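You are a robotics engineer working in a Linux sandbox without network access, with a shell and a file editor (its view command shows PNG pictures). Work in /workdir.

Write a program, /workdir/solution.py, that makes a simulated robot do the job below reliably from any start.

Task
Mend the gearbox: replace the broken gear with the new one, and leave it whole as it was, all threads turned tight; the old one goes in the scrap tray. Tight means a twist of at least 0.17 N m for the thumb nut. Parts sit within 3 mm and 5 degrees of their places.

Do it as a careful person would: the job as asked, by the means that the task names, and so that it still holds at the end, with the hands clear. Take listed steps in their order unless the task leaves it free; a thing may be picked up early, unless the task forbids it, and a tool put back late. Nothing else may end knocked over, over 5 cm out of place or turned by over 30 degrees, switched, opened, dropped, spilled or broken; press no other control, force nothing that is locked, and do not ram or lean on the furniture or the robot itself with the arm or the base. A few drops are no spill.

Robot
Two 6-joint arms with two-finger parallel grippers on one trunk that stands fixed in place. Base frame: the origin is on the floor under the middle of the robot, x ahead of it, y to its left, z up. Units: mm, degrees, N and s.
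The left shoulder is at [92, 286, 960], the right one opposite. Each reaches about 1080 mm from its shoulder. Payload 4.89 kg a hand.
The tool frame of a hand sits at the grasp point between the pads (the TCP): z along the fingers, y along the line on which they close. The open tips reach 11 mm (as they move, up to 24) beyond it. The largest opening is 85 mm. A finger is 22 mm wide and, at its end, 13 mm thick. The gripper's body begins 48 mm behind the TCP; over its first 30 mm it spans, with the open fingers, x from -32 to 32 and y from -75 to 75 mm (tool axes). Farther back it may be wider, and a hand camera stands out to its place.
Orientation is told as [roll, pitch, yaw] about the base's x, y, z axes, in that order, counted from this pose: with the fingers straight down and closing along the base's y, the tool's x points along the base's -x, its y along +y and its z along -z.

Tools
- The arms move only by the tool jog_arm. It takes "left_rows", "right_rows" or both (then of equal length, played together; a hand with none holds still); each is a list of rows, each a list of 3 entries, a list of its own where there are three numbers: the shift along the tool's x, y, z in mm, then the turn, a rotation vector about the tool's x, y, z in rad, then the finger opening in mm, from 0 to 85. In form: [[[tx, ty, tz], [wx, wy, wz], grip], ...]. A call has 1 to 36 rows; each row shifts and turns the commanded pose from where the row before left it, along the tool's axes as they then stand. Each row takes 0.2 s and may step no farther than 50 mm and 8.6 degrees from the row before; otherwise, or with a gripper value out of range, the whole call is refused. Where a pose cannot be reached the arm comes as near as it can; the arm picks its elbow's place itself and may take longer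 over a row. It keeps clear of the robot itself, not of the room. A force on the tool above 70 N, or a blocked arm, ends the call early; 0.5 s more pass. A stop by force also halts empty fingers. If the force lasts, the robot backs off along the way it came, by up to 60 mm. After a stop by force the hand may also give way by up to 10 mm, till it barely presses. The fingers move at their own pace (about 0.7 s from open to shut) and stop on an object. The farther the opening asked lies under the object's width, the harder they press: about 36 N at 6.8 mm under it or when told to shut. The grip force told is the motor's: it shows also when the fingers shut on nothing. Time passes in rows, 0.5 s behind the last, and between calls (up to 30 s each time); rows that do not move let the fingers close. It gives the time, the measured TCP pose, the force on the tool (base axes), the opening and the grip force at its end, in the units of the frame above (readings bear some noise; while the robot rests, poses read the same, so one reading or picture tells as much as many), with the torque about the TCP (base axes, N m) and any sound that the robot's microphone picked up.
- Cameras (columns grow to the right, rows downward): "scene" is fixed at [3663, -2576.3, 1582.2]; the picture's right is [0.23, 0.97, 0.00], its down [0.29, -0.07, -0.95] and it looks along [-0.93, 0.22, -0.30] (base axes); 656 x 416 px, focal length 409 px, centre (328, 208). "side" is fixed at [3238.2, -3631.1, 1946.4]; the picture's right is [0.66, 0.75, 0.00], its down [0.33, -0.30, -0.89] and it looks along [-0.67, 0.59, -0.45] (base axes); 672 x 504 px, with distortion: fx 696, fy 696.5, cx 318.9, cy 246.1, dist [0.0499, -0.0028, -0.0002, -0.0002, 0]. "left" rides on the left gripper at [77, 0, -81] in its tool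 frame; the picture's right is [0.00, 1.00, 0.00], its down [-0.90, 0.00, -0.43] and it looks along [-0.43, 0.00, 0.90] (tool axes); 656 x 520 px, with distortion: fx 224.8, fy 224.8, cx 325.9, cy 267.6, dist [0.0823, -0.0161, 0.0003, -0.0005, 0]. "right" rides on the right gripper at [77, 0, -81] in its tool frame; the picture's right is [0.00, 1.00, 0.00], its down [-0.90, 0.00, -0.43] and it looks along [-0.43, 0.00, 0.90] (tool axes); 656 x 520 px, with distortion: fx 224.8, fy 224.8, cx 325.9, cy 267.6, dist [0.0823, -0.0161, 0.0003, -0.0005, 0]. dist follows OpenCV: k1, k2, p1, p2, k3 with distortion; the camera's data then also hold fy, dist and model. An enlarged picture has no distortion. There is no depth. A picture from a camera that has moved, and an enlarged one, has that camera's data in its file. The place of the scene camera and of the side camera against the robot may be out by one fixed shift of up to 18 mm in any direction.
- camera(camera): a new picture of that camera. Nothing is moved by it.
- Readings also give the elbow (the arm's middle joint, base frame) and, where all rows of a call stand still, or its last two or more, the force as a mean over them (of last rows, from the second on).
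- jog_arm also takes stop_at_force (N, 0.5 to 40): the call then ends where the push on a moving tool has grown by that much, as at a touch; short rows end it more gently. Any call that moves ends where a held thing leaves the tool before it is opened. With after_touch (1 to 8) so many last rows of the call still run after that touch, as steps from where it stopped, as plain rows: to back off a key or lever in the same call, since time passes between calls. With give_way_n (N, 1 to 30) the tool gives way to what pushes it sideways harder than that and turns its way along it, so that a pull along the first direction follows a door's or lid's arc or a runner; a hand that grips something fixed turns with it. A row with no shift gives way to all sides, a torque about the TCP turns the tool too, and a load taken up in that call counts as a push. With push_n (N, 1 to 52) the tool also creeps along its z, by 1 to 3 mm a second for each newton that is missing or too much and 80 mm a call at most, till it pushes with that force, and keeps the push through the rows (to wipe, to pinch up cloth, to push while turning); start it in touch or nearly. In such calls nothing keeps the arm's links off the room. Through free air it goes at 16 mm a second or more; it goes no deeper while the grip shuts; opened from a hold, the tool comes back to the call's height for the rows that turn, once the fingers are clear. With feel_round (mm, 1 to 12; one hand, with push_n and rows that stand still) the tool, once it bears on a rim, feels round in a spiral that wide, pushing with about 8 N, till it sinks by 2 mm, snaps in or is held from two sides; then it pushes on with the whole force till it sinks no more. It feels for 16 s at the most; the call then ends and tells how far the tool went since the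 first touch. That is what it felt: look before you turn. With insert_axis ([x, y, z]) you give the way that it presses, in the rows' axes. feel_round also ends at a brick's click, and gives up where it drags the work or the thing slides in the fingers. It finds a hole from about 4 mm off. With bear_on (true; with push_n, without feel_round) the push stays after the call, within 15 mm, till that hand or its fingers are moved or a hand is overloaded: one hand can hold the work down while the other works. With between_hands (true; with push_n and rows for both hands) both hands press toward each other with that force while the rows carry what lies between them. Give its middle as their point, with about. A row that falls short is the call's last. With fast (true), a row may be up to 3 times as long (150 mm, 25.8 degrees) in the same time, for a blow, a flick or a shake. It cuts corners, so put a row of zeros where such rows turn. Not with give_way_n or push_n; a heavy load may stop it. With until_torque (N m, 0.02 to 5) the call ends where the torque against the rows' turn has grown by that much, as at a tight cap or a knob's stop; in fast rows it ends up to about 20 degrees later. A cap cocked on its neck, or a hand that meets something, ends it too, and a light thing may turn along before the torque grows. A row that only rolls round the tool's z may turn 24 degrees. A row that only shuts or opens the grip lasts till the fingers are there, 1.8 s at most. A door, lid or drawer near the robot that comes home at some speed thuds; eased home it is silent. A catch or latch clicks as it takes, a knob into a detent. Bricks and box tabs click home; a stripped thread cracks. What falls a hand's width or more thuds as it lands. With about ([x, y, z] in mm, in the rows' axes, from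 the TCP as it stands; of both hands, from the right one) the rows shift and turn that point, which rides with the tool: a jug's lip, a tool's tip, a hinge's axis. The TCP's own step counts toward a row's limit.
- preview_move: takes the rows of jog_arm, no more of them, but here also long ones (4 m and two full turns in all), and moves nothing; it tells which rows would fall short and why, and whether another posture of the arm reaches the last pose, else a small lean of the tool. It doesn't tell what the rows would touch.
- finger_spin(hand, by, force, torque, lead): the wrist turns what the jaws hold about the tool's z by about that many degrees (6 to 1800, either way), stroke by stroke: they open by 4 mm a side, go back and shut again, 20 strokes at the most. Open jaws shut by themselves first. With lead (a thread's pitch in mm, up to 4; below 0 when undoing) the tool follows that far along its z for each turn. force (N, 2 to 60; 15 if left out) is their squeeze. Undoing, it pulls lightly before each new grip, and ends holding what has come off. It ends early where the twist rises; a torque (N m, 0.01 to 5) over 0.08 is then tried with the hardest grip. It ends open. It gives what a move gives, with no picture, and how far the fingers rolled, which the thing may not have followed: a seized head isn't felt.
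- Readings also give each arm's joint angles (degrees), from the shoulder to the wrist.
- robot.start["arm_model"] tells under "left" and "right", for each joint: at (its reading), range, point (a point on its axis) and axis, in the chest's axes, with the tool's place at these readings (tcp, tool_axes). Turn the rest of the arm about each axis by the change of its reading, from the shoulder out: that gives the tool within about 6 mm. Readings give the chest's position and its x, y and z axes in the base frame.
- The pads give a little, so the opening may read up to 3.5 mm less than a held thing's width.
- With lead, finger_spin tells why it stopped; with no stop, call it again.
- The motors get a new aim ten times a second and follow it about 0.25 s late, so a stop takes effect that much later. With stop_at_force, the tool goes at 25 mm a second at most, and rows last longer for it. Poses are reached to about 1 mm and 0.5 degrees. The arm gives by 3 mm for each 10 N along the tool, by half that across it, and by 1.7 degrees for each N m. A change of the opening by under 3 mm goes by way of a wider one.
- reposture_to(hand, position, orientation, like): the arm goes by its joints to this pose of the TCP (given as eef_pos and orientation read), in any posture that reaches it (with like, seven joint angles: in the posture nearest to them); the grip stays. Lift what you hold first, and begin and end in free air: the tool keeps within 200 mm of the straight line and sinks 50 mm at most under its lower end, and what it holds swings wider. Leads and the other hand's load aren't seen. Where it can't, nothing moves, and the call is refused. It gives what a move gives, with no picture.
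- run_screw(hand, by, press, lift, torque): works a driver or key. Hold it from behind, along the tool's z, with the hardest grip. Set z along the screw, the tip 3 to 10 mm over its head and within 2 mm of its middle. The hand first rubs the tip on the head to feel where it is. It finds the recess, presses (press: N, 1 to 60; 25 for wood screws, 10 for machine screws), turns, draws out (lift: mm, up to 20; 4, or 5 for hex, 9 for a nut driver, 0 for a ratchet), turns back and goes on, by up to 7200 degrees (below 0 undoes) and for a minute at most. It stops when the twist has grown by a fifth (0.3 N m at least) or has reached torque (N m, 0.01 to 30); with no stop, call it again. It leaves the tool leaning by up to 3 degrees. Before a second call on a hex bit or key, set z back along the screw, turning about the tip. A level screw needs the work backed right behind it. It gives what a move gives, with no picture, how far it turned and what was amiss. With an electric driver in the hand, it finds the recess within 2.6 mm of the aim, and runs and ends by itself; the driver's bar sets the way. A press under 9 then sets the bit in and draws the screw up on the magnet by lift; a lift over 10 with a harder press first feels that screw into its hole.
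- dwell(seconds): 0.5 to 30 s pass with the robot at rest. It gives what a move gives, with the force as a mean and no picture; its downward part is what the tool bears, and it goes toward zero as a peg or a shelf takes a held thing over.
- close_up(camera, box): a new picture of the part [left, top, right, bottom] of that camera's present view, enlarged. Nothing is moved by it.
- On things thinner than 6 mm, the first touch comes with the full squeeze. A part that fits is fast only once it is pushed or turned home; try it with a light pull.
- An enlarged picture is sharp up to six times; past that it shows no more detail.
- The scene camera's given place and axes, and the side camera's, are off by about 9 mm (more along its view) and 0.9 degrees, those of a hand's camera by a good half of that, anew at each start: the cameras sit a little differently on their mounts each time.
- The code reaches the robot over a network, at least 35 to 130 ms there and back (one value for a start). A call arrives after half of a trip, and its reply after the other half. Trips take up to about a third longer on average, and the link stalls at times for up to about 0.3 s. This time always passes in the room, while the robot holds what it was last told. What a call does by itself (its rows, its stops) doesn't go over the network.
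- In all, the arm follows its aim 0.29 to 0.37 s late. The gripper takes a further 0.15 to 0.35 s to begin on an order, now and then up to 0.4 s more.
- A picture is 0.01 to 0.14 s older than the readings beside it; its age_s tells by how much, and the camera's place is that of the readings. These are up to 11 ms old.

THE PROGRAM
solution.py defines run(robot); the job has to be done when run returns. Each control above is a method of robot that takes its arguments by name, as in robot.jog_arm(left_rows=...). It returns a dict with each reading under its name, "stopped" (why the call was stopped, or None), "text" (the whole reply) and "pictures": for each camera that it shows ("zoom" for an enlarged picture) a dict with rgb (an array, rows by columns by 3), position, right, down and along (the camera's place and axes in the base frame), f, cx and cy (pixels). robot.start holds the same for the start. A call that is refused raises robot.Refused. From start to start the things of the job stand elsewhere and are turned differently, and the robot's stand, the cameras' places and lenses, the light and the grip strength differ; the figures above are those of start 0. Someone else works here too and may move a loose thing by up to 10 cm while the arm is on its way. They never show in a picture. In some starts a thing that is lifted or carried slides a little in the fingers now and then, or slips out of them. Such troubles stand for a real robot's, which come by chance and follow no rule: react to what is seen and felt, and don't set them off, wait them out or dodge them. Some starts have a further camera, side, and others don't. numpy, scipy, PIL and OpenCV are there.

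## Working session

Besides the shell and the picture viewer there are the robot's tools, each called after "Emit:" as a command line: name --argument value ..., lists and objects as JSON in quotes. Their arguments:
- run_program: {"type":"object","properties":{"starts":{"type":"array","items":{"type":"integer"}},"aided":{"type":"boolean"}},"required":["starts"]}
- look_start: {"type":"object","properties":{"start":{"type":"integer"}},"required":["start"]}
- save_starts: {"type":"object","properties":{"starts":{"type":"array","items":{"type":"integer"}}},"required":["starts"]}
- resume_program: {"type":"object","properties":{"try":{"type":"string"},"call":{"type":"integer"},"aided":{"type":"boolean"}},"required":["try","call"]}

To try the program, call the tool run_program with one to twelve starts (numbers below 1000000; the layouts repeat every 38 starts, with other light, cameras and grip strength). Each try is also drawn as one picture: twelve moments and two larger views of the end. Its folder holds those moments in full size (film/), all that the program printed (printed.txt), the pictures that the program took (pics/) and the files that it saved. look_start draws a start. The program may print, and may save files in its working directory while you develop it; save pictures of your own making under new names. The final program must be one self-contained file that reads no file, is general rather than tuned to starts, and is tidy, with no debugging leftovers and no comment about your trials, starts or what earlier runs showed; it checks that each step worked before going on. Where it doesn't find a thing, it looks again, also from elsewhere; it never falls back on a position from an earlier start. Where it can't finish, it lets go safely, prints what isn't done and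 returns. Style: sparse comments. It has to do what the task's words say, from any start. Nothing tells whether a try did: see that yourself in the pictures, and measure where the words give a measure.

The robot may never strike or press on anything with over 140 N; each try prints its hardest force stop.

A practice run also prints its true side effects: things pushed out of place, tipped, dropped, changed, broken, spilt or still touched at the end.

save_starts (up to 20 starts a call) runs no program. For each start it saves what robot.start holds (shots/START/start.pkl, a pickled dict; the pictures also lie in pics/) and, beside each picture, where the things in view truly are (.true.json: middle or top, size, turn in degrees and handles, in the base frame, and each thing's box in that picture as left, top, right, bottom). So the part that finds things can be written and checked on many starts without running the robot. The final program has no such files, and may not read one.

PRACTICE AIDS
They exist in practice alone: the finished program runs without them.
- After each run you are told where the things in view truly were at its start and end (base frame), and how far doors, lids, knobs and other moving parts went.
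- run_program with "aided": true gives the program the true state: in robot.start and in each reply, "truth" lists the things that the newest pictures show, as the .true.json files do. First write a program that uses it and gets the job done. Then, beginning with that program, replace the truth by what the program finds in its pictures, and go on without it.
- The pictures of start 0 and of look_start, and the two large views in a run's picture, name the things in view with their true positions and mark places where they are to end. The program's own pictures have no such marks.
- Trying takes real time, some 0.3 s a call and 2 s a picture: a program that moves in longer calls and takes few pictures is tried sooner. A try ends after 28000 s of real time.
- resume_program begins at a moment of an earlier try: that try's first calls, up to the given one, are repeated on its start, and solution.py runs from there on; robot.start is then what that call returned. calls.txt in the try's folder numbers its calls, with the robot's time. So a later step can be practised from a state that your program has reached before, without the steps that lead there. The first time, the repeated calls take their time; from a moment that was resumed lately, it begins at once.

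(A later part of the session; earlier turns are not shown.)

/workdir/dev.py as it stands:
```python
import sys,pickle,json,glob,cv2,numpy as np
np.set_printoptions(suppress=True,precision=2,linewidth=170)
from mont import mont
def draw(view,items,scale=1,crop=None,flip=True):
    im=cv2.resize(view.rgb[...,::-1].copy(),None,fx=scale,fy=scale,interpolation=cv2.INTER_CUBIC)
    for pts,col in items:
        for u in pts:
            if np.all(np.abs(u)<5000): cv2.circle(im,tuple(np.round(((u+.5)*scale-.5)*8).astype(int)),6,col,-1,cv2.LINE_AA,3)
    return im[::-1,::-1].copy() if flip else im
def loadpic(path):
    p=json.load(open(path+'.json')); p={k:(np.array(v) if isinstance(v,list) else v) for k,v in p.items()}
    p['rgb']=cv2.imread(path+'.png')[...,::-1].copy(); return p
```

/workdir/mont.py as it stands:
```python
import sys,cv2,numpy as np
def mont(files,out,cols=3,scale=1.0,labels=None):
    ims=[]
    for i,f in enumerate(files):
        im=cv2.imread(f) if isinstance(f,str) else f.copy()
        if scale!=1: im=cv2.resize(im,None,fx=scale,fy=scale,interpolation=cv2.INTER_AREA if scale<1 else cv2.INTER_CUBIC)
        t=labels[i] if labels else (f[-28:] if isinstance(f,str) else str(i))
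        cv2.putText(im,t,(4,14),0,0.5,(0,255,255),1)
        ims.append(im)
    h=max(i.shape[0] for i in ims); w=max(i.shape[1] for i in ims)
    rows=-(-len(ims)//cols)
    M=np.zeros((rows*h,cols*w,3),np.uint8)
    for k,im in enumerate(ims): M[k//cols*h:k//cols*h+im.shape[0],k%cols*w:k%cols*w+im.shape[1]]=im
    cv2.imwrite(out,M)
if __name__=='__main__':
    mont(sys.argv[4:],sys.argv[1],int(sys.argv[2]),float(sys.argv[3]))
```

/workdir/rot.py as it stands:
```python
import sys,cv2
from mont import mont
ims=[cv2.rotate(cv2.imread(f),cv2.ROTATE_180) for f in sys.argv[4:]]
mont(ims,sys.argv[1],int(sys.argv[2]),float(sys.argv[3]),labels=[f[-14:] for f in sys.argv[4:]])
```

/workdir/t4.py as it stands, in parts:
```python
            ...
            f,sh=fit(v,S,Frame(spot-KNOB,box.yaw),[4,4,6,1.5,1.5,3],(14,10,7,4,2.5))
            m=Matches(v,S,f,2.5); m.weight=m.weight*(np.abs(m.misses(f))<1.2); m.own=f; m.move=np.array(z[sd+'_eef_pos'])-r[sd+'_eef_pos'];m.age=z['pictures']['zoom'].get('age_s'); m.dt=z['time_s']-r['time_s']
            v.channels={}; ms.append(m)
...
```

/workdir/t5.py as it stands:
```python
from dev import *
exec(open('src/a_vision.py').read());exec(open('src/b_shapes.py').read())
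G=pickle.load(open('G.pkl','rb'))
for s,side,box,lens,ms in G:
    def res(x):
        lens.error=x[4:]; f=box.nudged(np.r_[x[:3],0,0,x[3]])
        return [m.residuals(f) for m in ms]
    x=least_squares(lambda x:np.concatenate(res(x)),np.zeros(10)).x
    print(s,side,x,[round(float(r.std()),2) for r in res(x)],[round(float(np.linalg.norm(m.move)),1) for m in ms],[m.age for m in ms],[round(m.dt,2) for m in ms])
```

```bash
cd /workdir && python - <<'EOF'
import pickle,numpy as np
D=pickle.load(open('runs/009_start7/data.pkl','rb'))
sd,r,z=D['cal'][1]
print({k:v for k,v in r.items() if k!='pictures'})
print({k:v for k,v in z.items() if k!='pictures'})
print({k:v for k,v in z['pictures']['zoom'].items() if k!='rgb'})
sd,o=D['survey'][1]
print({k:v for k,v in o.items() if k!='pictures'})
print({k:v for k,v in o['pictures'][sd].items() if k!='rgb'})
print(D['start'].keys())
EOF
sed -i "s/m.move=np.array(z\[sd+'_eef_pos'\])-r\[sd+'_eef_pos'\];//; s/; m.dt=z\['time_s'\]-r\['time_s'\]//" t4.py; sed -i "s/,\[round(float(np.linalg.norm(m.move)),1) for m in ms\]//; s/,\[round(m.dt,2) for m in ms\]//" t5.py; python t4.py; python t5.py
```

```text
{'stopped': None, 'text': "time_s: 7.5\nleft_eef_pos: [799.2, 9.8, 968.0]\nleft_orientation: [-0.1, 0.0, 40.1]\nleft_ft_force: [-0.7, 0.7, 0.2]\nleft_moment: [0.0, 0.03, 0.0]\nleft_gripper_width: 85.2\nleft_grip_force: 0.1\nleft_joint angles: [19.9, 53.6, 0.0, 36.7, 90.4, 90.0, 60.0]\nleft_elbow: [375.8, 295.1, 1207.3]\nright_eef_pos: [450.3, -330.1, 1100.1]\nright_orientation: [-0.1, 0.0, -0.1]\nright_ft_force: [-0.6, 0.3, -0.1]\nright_moment: [0.0, 0.03, 0.0]\nright_gripper_width: 85.3\nright_grip_force: 0.1\nright_joint angles: [-6.5, -15.5, 0.0, 109.5, 94.0, 90.1, -6.4]\nright_elbow: [-51.2, -399.8, 1368.2]\nleft joints allow a turn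 about the tool's z of: [230.0, -110.0]\nchest position: [0.1, -0.1, 960.0]\nchest axes: [[1.0, 0.0, -0.0001], [0.0, 1.0, 0.0001], [0.0001, -0.0001, 1.0]]", 'time_s': 7.5, 'left_eef_pos': [799.2, 9.8, 968.0], 'left_orientation': [-0.1, 0.0, 40.1], 'left_ft_force': [-0.7, 0.7, 0.2], 'left_moment': [0.0, 0.03, 0.0], 'left_gripper_width': 85.2, 'left_grip_force': 0.1, 'left_joint angles': [19.9, 53.6, 0.0, 36.7, 90.4, 90.0, 60.0], 'left_elbow': [375.8, 295.1, 1207.3], 'right_eef_pos': [450.3, -330.1, 1100.1], 'right_orientation': [-0.1, 0.0, -0.1], 'right_ft_force': [-0.6, 0.3, -0.1], 'right_moment': [0.0, 0.03, 0.0], 'right_gripper_width': 85.3, 'right_grip_force': 0.1, 'right_joint angles': [-6.5, -15.5, 0.0, 109.5, 94.0, 90.1, -6.4], 'right_elbow': [-51.2, -399.8, 1368.2], "left joints allow a turn about the tool's z of": [230.0, -110.0], 'chest position': [0.1, -0.1, 960.0], 'chest axes': [[1.0, 0.0, -0.0001], [0.0, 1.0, 0.0001], [0.0001, -0.0001, 1.0]], 'truth': [{'name': 'small gear', 'centre': [790.0, 36.0, 842.0], 'size': [35.0, 34.0, 15.0], 'yaw': -72.0, 'tilt': 0, 'foot_top_z': [835.0, 850.0]}, {'name': 'small gear', 'centre': [790.0, -37.0, 842.0], 'size': [35.0, 34.0, 15.0], 'yaw': -72.0, 'tilt': 0, 'foot_top_z': [835.0, 850.0]}, {'name': 'new gear', 'centre': [752.0, -170.0, 747.0], 'size': [47.0, 46.0, 15.0], 'yaw': -177.0, 'tilt': 0, 'foot_top_z': [740.0, 755.0]}, {'name': 'gear cover', 'centre': [790.0, 0.0, 860.0], 'size': [160.0, 48.0, 18.0], 'yaw': -90.0, 'tilt': 0, 'foot_top_z': [851.0, 869.0]}, {'name': 'thumb nut', 'centre': [790.0, 68.0, 862.0], 'size': [25.0, 25.0, 13.0], 'yaw': -90.0, 'tilt': 0, 'foot_top_z': [855.0, 868.0]}, {'name': 'thumb nut', 'centre': [790.0, -68.0, 862.0], 'size': [25.0, 25.0, 13.0], 'yaw': -90.0, 'tilt': 0, 'foot_top_z': [855.0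, 868.0]}, {'name': 'broken gear', 'centre': [790.0, 0.0, 842.0], 'size': [47.0, 46.0, 15.0], 'yaw': -90.0, 'tilt': 0, 'foot_top_z': [835.0, 850.0]}, {'name': 'scrap', 'top': [747.0, 183.0, 744.0], 'size': [114.0, 94.0], 'yaw': -91.0}, {'name': 'scrap tray', 'centre': [747.0, 183.0, 754.0], 'size': [120.0, 100.0, 28.0], 'yaw': -91.0, 'tilt': 0, 'foot_top_z': [740.0, 768.0]}, {'name': 'leaflet', 'centre': [1024.0, -121.0, 873.0], 'size': [420.0, 193.0, 265.0], 'yaw': -89.0, 'tilt': 0, 'foot_top_z': [740.0, 1005.0]}, {'name': 'orange ball', 'centre': [747.0, -378.0, 765.0], 'size': [43.0, 43.0, 43.0], 'yaw': 169.0, 'tilt': 0, 'foot_top_z': [744.0, 787.0]}]}
{'stopped': None, 'text': '2.41 times; it has an f, cx and cy of its own', '2.41 times; it has an f, cx and cy of its own': '', 'truth': [{'name': 'small gear', 'centre': [790.0, 36.0, 842.0], 'size': [35.0, 34.0, 15.0], 'yaw': -72.0, 'tilt': 0, 'foot_top_z': [835.0, 850.0]}, {'name': 'small gear', 'centre': [790.0, -37.0, 842.0], 'size': [35.0, 34.0, 15.0], 'yaw': -72.0, 'tilt': 0, 'foot_top_z': [835.0, 850.0]}, {'name': 'new gear', 'centre': [752.0, -170.0, 747.0], 'size': [47.0, 46.0, 15.0], 'yaw': -177.0, 'tilt': 0, 'foot_top_z': [740.0, 755.0]}, {'name': 'gear cover', 'centre': [790.0, 0.0, 860.0], 'size': [160.0, 48.0, 18.0], 'yaw': -90.0, 'tilt': 0, 'foot_top_z': [851.0, 869.0]}, {'name': 'thumb nut', 'centre': [790.0, 68.0, 862.0], 'size': [25.0, 25.0, 13.0], 'yaw': -90.0, 'tilt': 0, 'foot_top_z': [855.0, 868.0]}, {'name': 'thumb nut', 'centre': [790.0, -68.0, 862.0], 'size': [25.0, 25.0, 13.0], 'yaw': -90.0, 'tilt': 0, 'foot_top_z': [855.0, 868.0]}, {'name': 'broken gear', 'centre': [790.0, 0.0, 842.0], 'size': [47.0, 46.0, 15.0], 'yaw': -90.0, 'tilt': 0, 'foot_top_z': [835.0, 850.0]}, {'name': 'scrap', 'top':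 [747.0, 183.0, 744.0], 'size': [114.0, 94.0], 'yaw': -91.0}, {'name': 'scrap tray', 'centre': [747.0, 183.0, 754.0], 'size': [120.0, 100.0, 28.0], 'yaw': -91.0, 'tilt': 0, 'foot_top_z': [740.0, 768.0]}, {'name': 'leaflet', 'centre': [1024.0, -121.0, 873.0], 'size': [420.0, 193.0, 265.0], 'yaw': -89.0, 'tilt': 0, 'foot_top_z': [740.0, 1005.0]}, {'name': 'orange ball', 'centre': [747.0, -378.0, 765.0], 'size': [43.0, 43.0, 43.0], 'yaw': 169.0, 'tilt': 0, 'foot_top_z': [744.0, 787.0]}]}
{'position': array([ 740.4,  -40.2, 1049.2]), 'right': array([-0.6437,  0.7653, -0.0012]), 'down': array([0.6908, 0.5817, 0.4295]), 'along': array([ 0.3295,  0.2757, -0.9031]), 'f': 542.2, 'cx': 344.6, 'cy': 378.5, 'age_s': 0.046}
{'stopped': None, 'text': 'taken', 'taken': '', 'truth': [{'name': 'small gear', 'centre': [790.0, 36.0, 842.0], 'size': [35.0, 34.0, 15.0], 'yaw': -72.0, 'tilt': 0, 'foot_top_z': [835.0, 850.0]}, {'name': 'small gear', 'centre': [790.0, -37.0, 842.0], 'size': [35.0, 34.0, 15.0], 'yaw': -72.0, 'tilt': 0, 'foot_top_z': [835.0, 850.0]}, {'name': 'new gear', 'centre': [752.0, -170.0, 747.0], 'size': [47.0, 46.0, 15.0], 'yaw': -177.0, 'tilt': 0, 'foot_top_z': [740.0, 755.0]}, {'name': 'gear cover', 'centre': [790.0, 0.0, 860.0], 'size': [160.0, 48.0, 18.0], 'yaw': -90.0, 'tilt': 0, 'foot_top_z': [851.0, 869.0]}, {'name': 'thumb nut', 'centre': [790.0, 68.0, 862.0], 'size': [25.0, 25.0, 13.0], 'yaw': -90.0, 'tilt': 0, 'foot_top_z': [855.0, 868.0]}, {'name': 'thumb nut', 'centre': [790.0, -68.0, 862.0], 'size': [25.0, 25.0, 13.0], 'yaw': -90.0, 'tilt': 0, 'foot_top_z': [855.0, 868.0]}, {'name': 'broken gear', 'centre': [790.0, 0.0, 842.0], 'size': [47.0, 46.0, 15.0], 'yaw': -90.0, 'tilt': 0, 'foot_top_z': [835.0, 850.0]}, {'name': 'scrap', 'top': [747.0, 183.0, 744.0],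 'size': [114.0, 94.0], 'yaw': -91.0}, {'name': 'scrap tray', 'centre': [747.0, 183.0, 754.0], 'size': [120.0, 100.0, 28.0], 'yaw': -91.0, 'tilt': 0, 'foot_top_z': [740.0, 768.0]}, {'name': 'orange ball', 'centre': [747.0, -378.0, 765.0], 'size': [43.0, 43.0, 43.0], 'yaw': 169.0, 'tilt': 0, 'foot_top_z': [744.0, 787.0]}, {'name': 'ball dish', 'centre': [747.0, -378.0, 749.0], 'size': [72.0, 72.0, 18.0], 'yaw': -94.0, 'tilt': 0, 'foot_top_z': [740.0, 758.0]}]}
{'position': array([ 499.5, -229.8, 1169. ]), 'right': array([-0.001 ,  1.    , -0.0014]), 'down': array([0.7016, 0.0017, 0.7125]), 'along': array([ 7.125e-01, -2.000e-04, -7.016e-01]), 'f': 224.8, 'cx': 325.9, 'cy': 267.6, 'fy': 224.8, 'dist': array([ 0.0823, -0.0161,  0.0003, -0.0005,  0.    ]), 'model': 'radial', 'age_s': 0.033}
dict_keys(['stopped', 'text', 'time_s', 'left_eef_pos', 'left_orientation', 'left_ft_force', 'left_moment', 'left_gripper_width', 'left_grip_force', 'left_joint angles', 'left_elbow', 'right_eef_pos', 'right_orientation', 'right_ft_force', 'right_moment', 'right_gripper_width', 'right_grip_force', 'right_joint angles', 'right_elbow', 'chest position', 'chest axes', 'truth', 'pictures', 'arm_model'])
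0 left [ 0.54 -1.39  0.24  0.35 -2.97 -3.19  1.08  0.4   0.53 -0.4 ] [0.6, 0.71, 0.54, 0.53] [0.104, 0.077, 0.094, 0.084]
0 right [ 0.71 -0.85 -0.4  -0.38 -0.99 -0.98  7.86 -0.29 -0.04  0.79] [0.45, 0.48, 0.6, 0.45] [0.085, 0.081, 0.098, 0.101]
1 left [-1.06  0.5   1.06  0.3   5.31  1.63 -6.23  0.06 -0.3  -0.64] [0.43, 0.48, 0.34, 0.5] [0.105, 0.107, 0.111, 0.111]
1 right [-0.68 -0.54 -0.25 -0.3   5.78 -1.64 -9.15 -0.18 -0.12 -0.18] [0.45, 0.39, 0.48, 0.52] [0.107, 0.11, 0.132, 0.108]
2 left [ 0.62 -0.7  -0.05  0.26  0.48  0.14  7.27 -0.15 -0.26 -0.39] [0.42, 0.45, 0.35, 0.44] [0.074, 0.081, 0.076, 0.081]
2 right [ 0.35 -0.1  -0.36 -0.36  4.8  -2.32 -7.57 -0.11 -0.03  0.68] [0.42, 0.35, 0.31, 0.42] [0.107, 0.086, 0.104, 0.109]
4 left [-0.78 -0.72  0.19 -0.39  4.67  5.86 -2.3   0.12 -0.34  0.2 ] [0.58, 0.51, 0.66, 0.58] [0.105, 0.092, 0.113, 0.107]
4 right [ 0.08 -0.76 -0.79 -0.07 -4.23  1.43 -9.1  -0.1  -0.06  0.4 ] [0.43, 0.37, 0.29, 0.42] [0.083, 0.084, 0.108, 0.102]
5 left [-1.29 -0.49  0.28  0.13 -5.85  2.88 -7.11 -0.05  0.18  0.38] [0.46, 0.63, 0.41, 0.47] [0.089, 0.09, 0.088, 0.076]
5 right [ -0.38  -0.93  -0.68  -0.23   0.83   1.15 -10.06  -0.33  -0.    -0.98] [0.4, 0.42, 0.4, 0.53] [0.088, 0.089, 0.07, 0.092]
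7 left [-0.37 -1.13 -0.04  0.34 -0.32 -5.06  3.71 -0.46  0.05 -0.3 ] [0.47, 0.6, 0.43, 0.47] [0.04, 0.046, 0.02, 0.047]
7 right [ 0.04 -0.73 -1.26 -0.2  -4.16 -2.22  5.74 -0.22 -0.21 -0.15] [0.53, 0.63, 0.36, 0.56] [0.038, 0.05, 0.034, 0.032]
10 left [ 0.3   0.39 -0.41  0.16  1.36  6.01  0.55 -0.55 -0.12  0.43] [0.41, 0.47, 0.33, 0.48] [0.051, 0.026, 0.026, 0.037]
10 right [-0.28  0.42 -0.41  0.19  4.93 -2.99 -1.23 -0.09 -0.25 -0.24] [0.48, 0.53, 0.43, 0.66] [0.035, 0.041, 0.039, 0.031]
15 left [ 0.96 -0.62  0.35  0.05 -3.9  -2.22  8.82 -0.37  0.1   0.45] [0.44, 0.47, 0.37, 0.41] [0.023, 0.024, 0.024, 0.036]
15 right [  0.49   0.11  -1.21  -0.45  -1.19  -2.4  -10.08  -0.12  -0.19   0.07] [0.44, 0.4, 0.4, 0.4] [0.034, 0.025, 0.026, 0.034]
```

```bash
cd /workdir && cat > t6.py <<'EOF'
from dev import *
exec(open('src/a_vision.py').read());exec(open('src/b_shapes.py').read())
ims=[]
for s in (0,3,5,15):
    D=pickle.load(open(f'runs/009_start{s}/data.pkl','rb'))
    for side,o in D['survey'][:3]:
        ims.append(o['pictures'][side]['rgb'][::-1,::-1,::-1])
mont(ims,'v/a.png',3,0.85)
EOF
python t6.py
```

```text
(no output)
```

View /workdir/v/a.png

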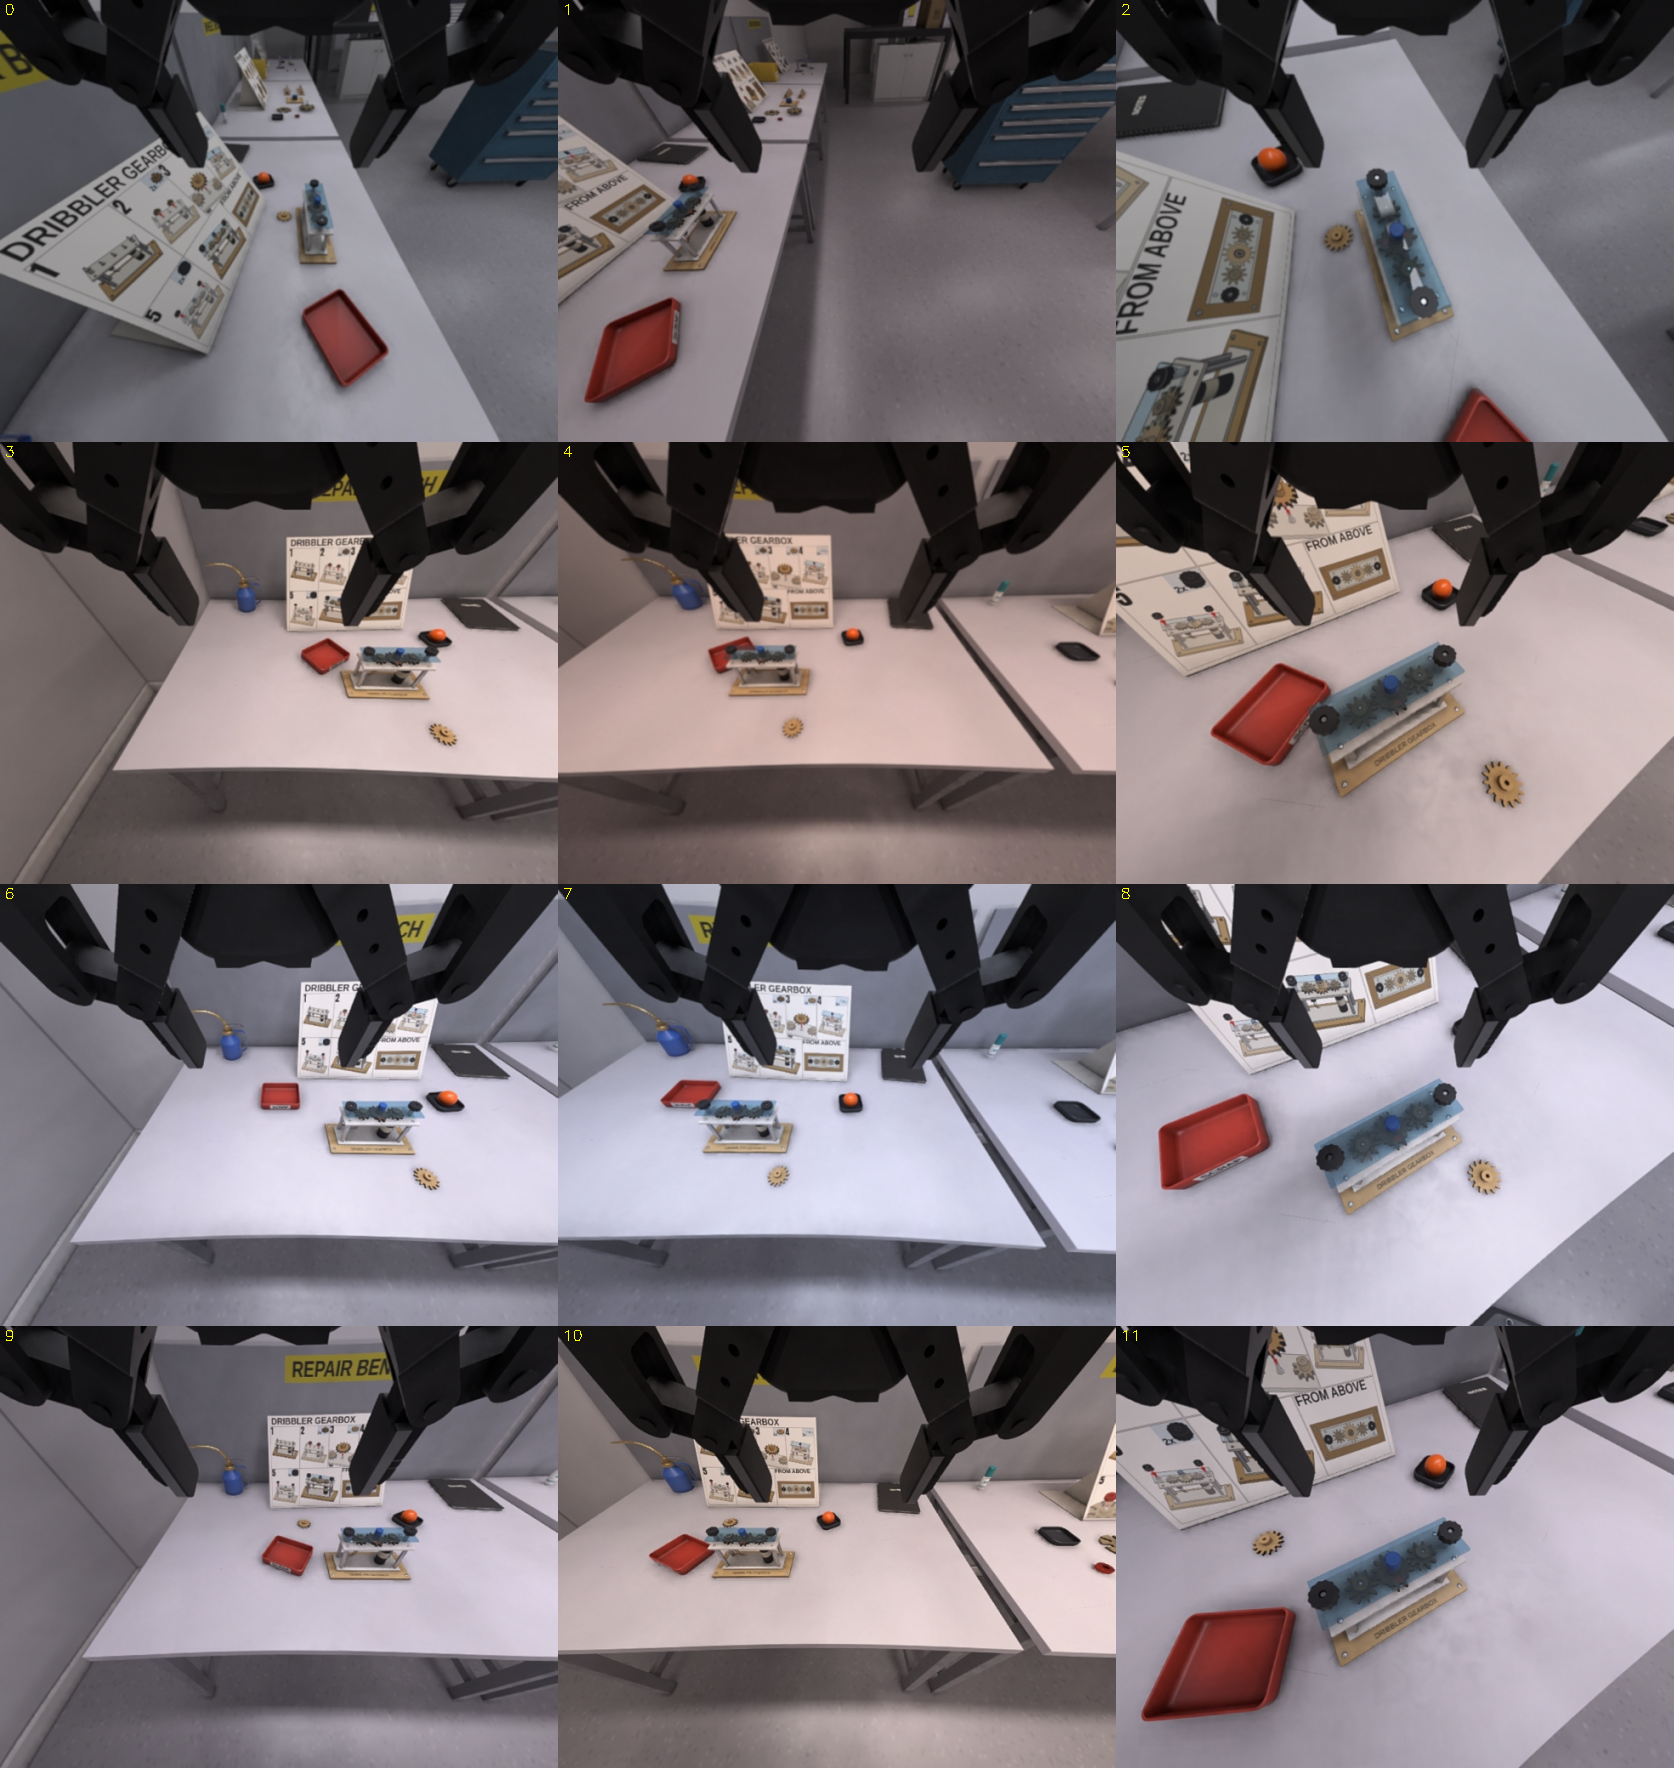

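```bash
cd /workdir && ls runs/007_start7/pics | grep png | tr '\n' ' '; ls runs/008_start7/pics | grep png | tr '\n' ' '; ls runs/007_start7/film | head -20; python rot.py v/a.png 3 0.8 runs/007_start7/pics/{061,063,072,090,094,100,111,115,121}*.png
```

```text
061_zoom.png 063_zoom.png 072_zoom.png 090_zoom.png 093_right.png 094_zoom.png 095_zoom.png 100_zoom.png 103_right.png 110_right.png 111_zoom.png 114_right.png 115_zoom.png 116_zoom.png 121_zoom.png 123_zoom.png 131_right.png 132_zoom.png 135_right.png 136_zoom.png 137_zoom.png 138_zoom.png 139_zoom.png 146_zoom.png 149_zoom.png 155_zoom.png 213_zoom.png 216_zoom.png 00_43s.png
01_111s.png
02_176s.png
03_237s.png
04_250s.png
05_325s.png
06_325s.png
07_390s.png
08_437s.png
09_461s.png
10_486s.png
11_494s.png
```

View /workdir/v/a.png

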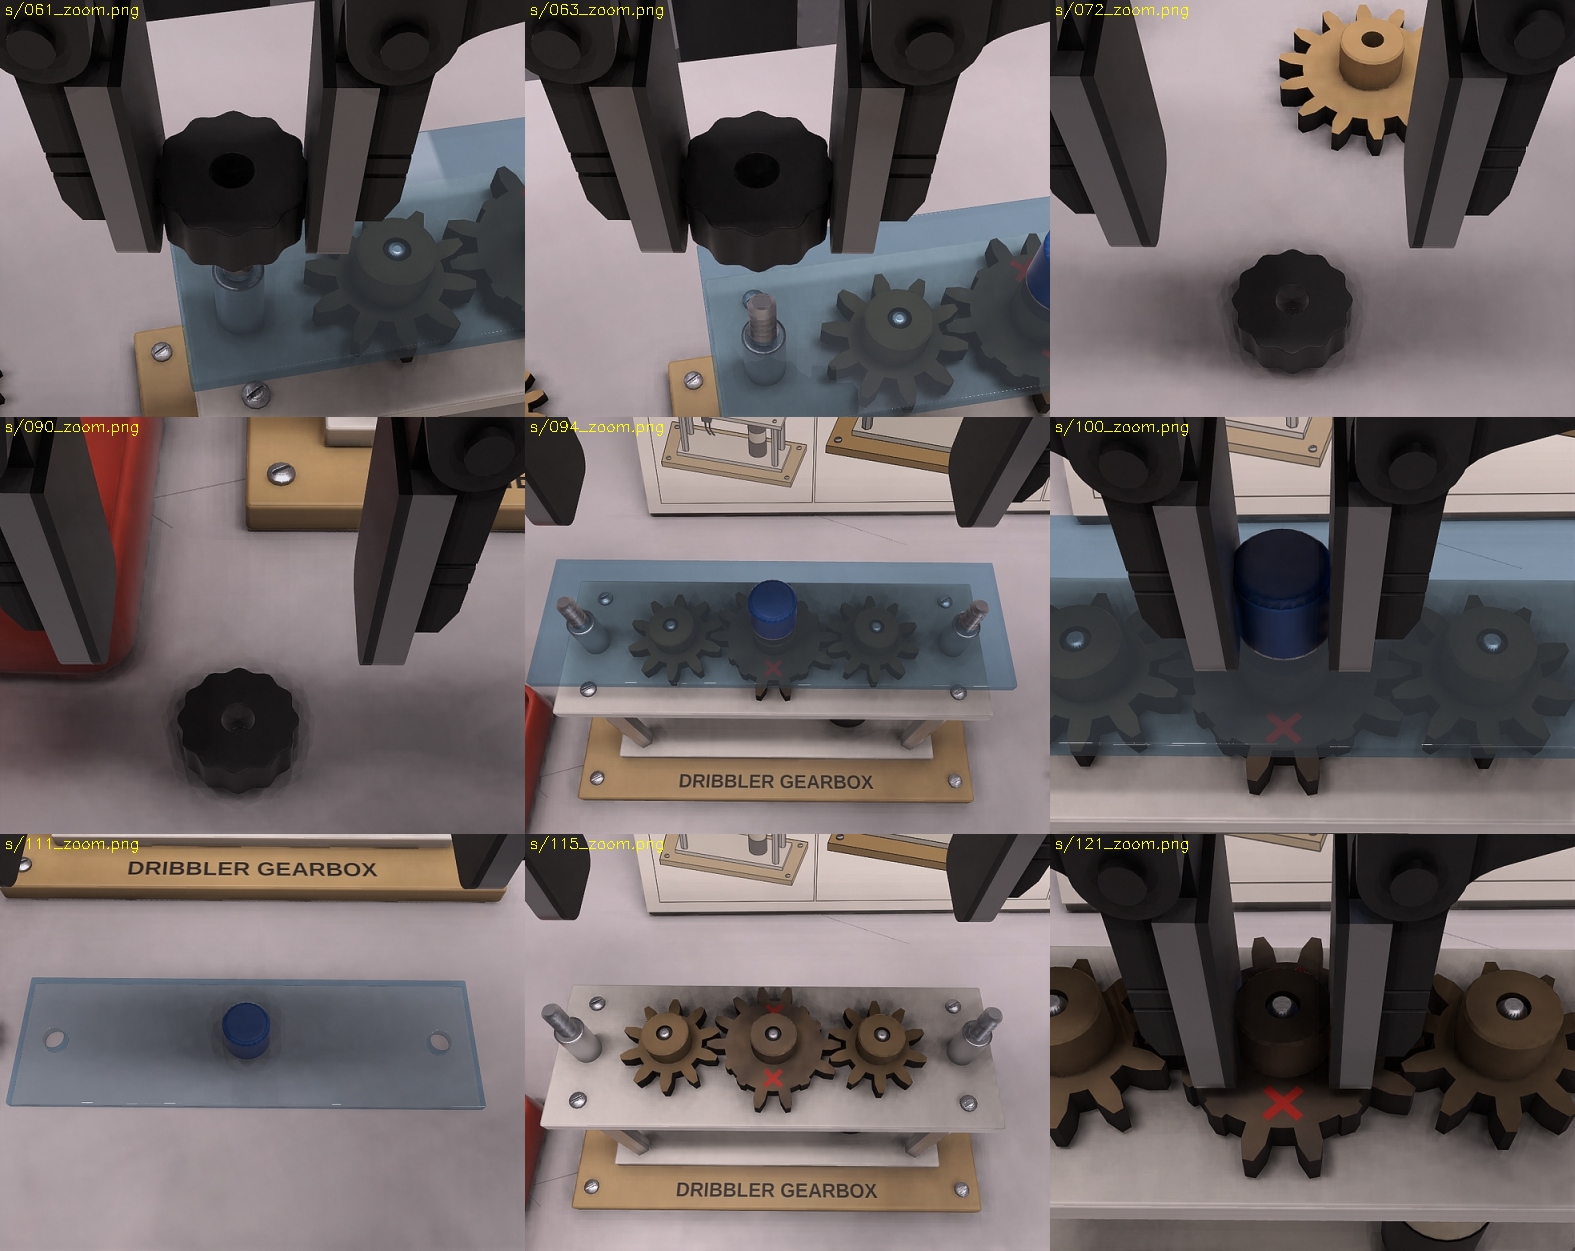

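```bash
cd /workdir && python mont.py v/a.png 3 0.8 runs/007_start7/pics/{136,137,138,149,155}*.png runs/007_start7/film/07*.png; cat runs/007_start7/pics/136*.json | head -c 600
```

```text
{"position": [581.0, -2.0, 838.5], "right": [0.0004, 1.0, 0.0021], "down": [0.0456, -0.0021, 0.9989], "along": [0.9989, -0.0003, -0.0456], "f": 731.2, "cx": 322.8, "cy": 189.8, "age_s": 0.045}[ WARN:0@0.065] global loadsave.cpp:275 findDecoder imread_('runs/007_start7/pics/149*.png'): can't open/read file: check file path/integrity
Traceback (most recent call last):
  File "/workdir/mont.py", line 16, in <module>
    mont(sys.argv[4:],sys.argv[1],int(sys.argv[2]),float(sys.argv[3]))
    ~~~~^^^^^^^^^^^^^^^^^^^^^^^^^^^^^^^^^^^^^^^^^^^^^^^^^^^^^^^^^^^^^^
  File "/workdir/mont.py", line 6, in mont
    if scale!=1: im=cv2.resize(im,None,fx=scale,fy=scale,interpolation=cv2.INTER_AREA if scale<1 else cv2.INTER_CUBIC)
                    ~~~~~~~~~~^^^^^^^^^^^^^^^^^^^^^^^^^^^^^^^^^^^^^^^^^^^^^^^^^^^^^^^^^^^^^^^^^^^^^^^^^^^^^^^^^^^^^^^^
cv2.error: OpenCV(4.12.0) /io/opencv/modules/imgproc/src/resize.cpp:4208: error: (-215:Assertion failed) !ssize.empty() in function 'resize'
```

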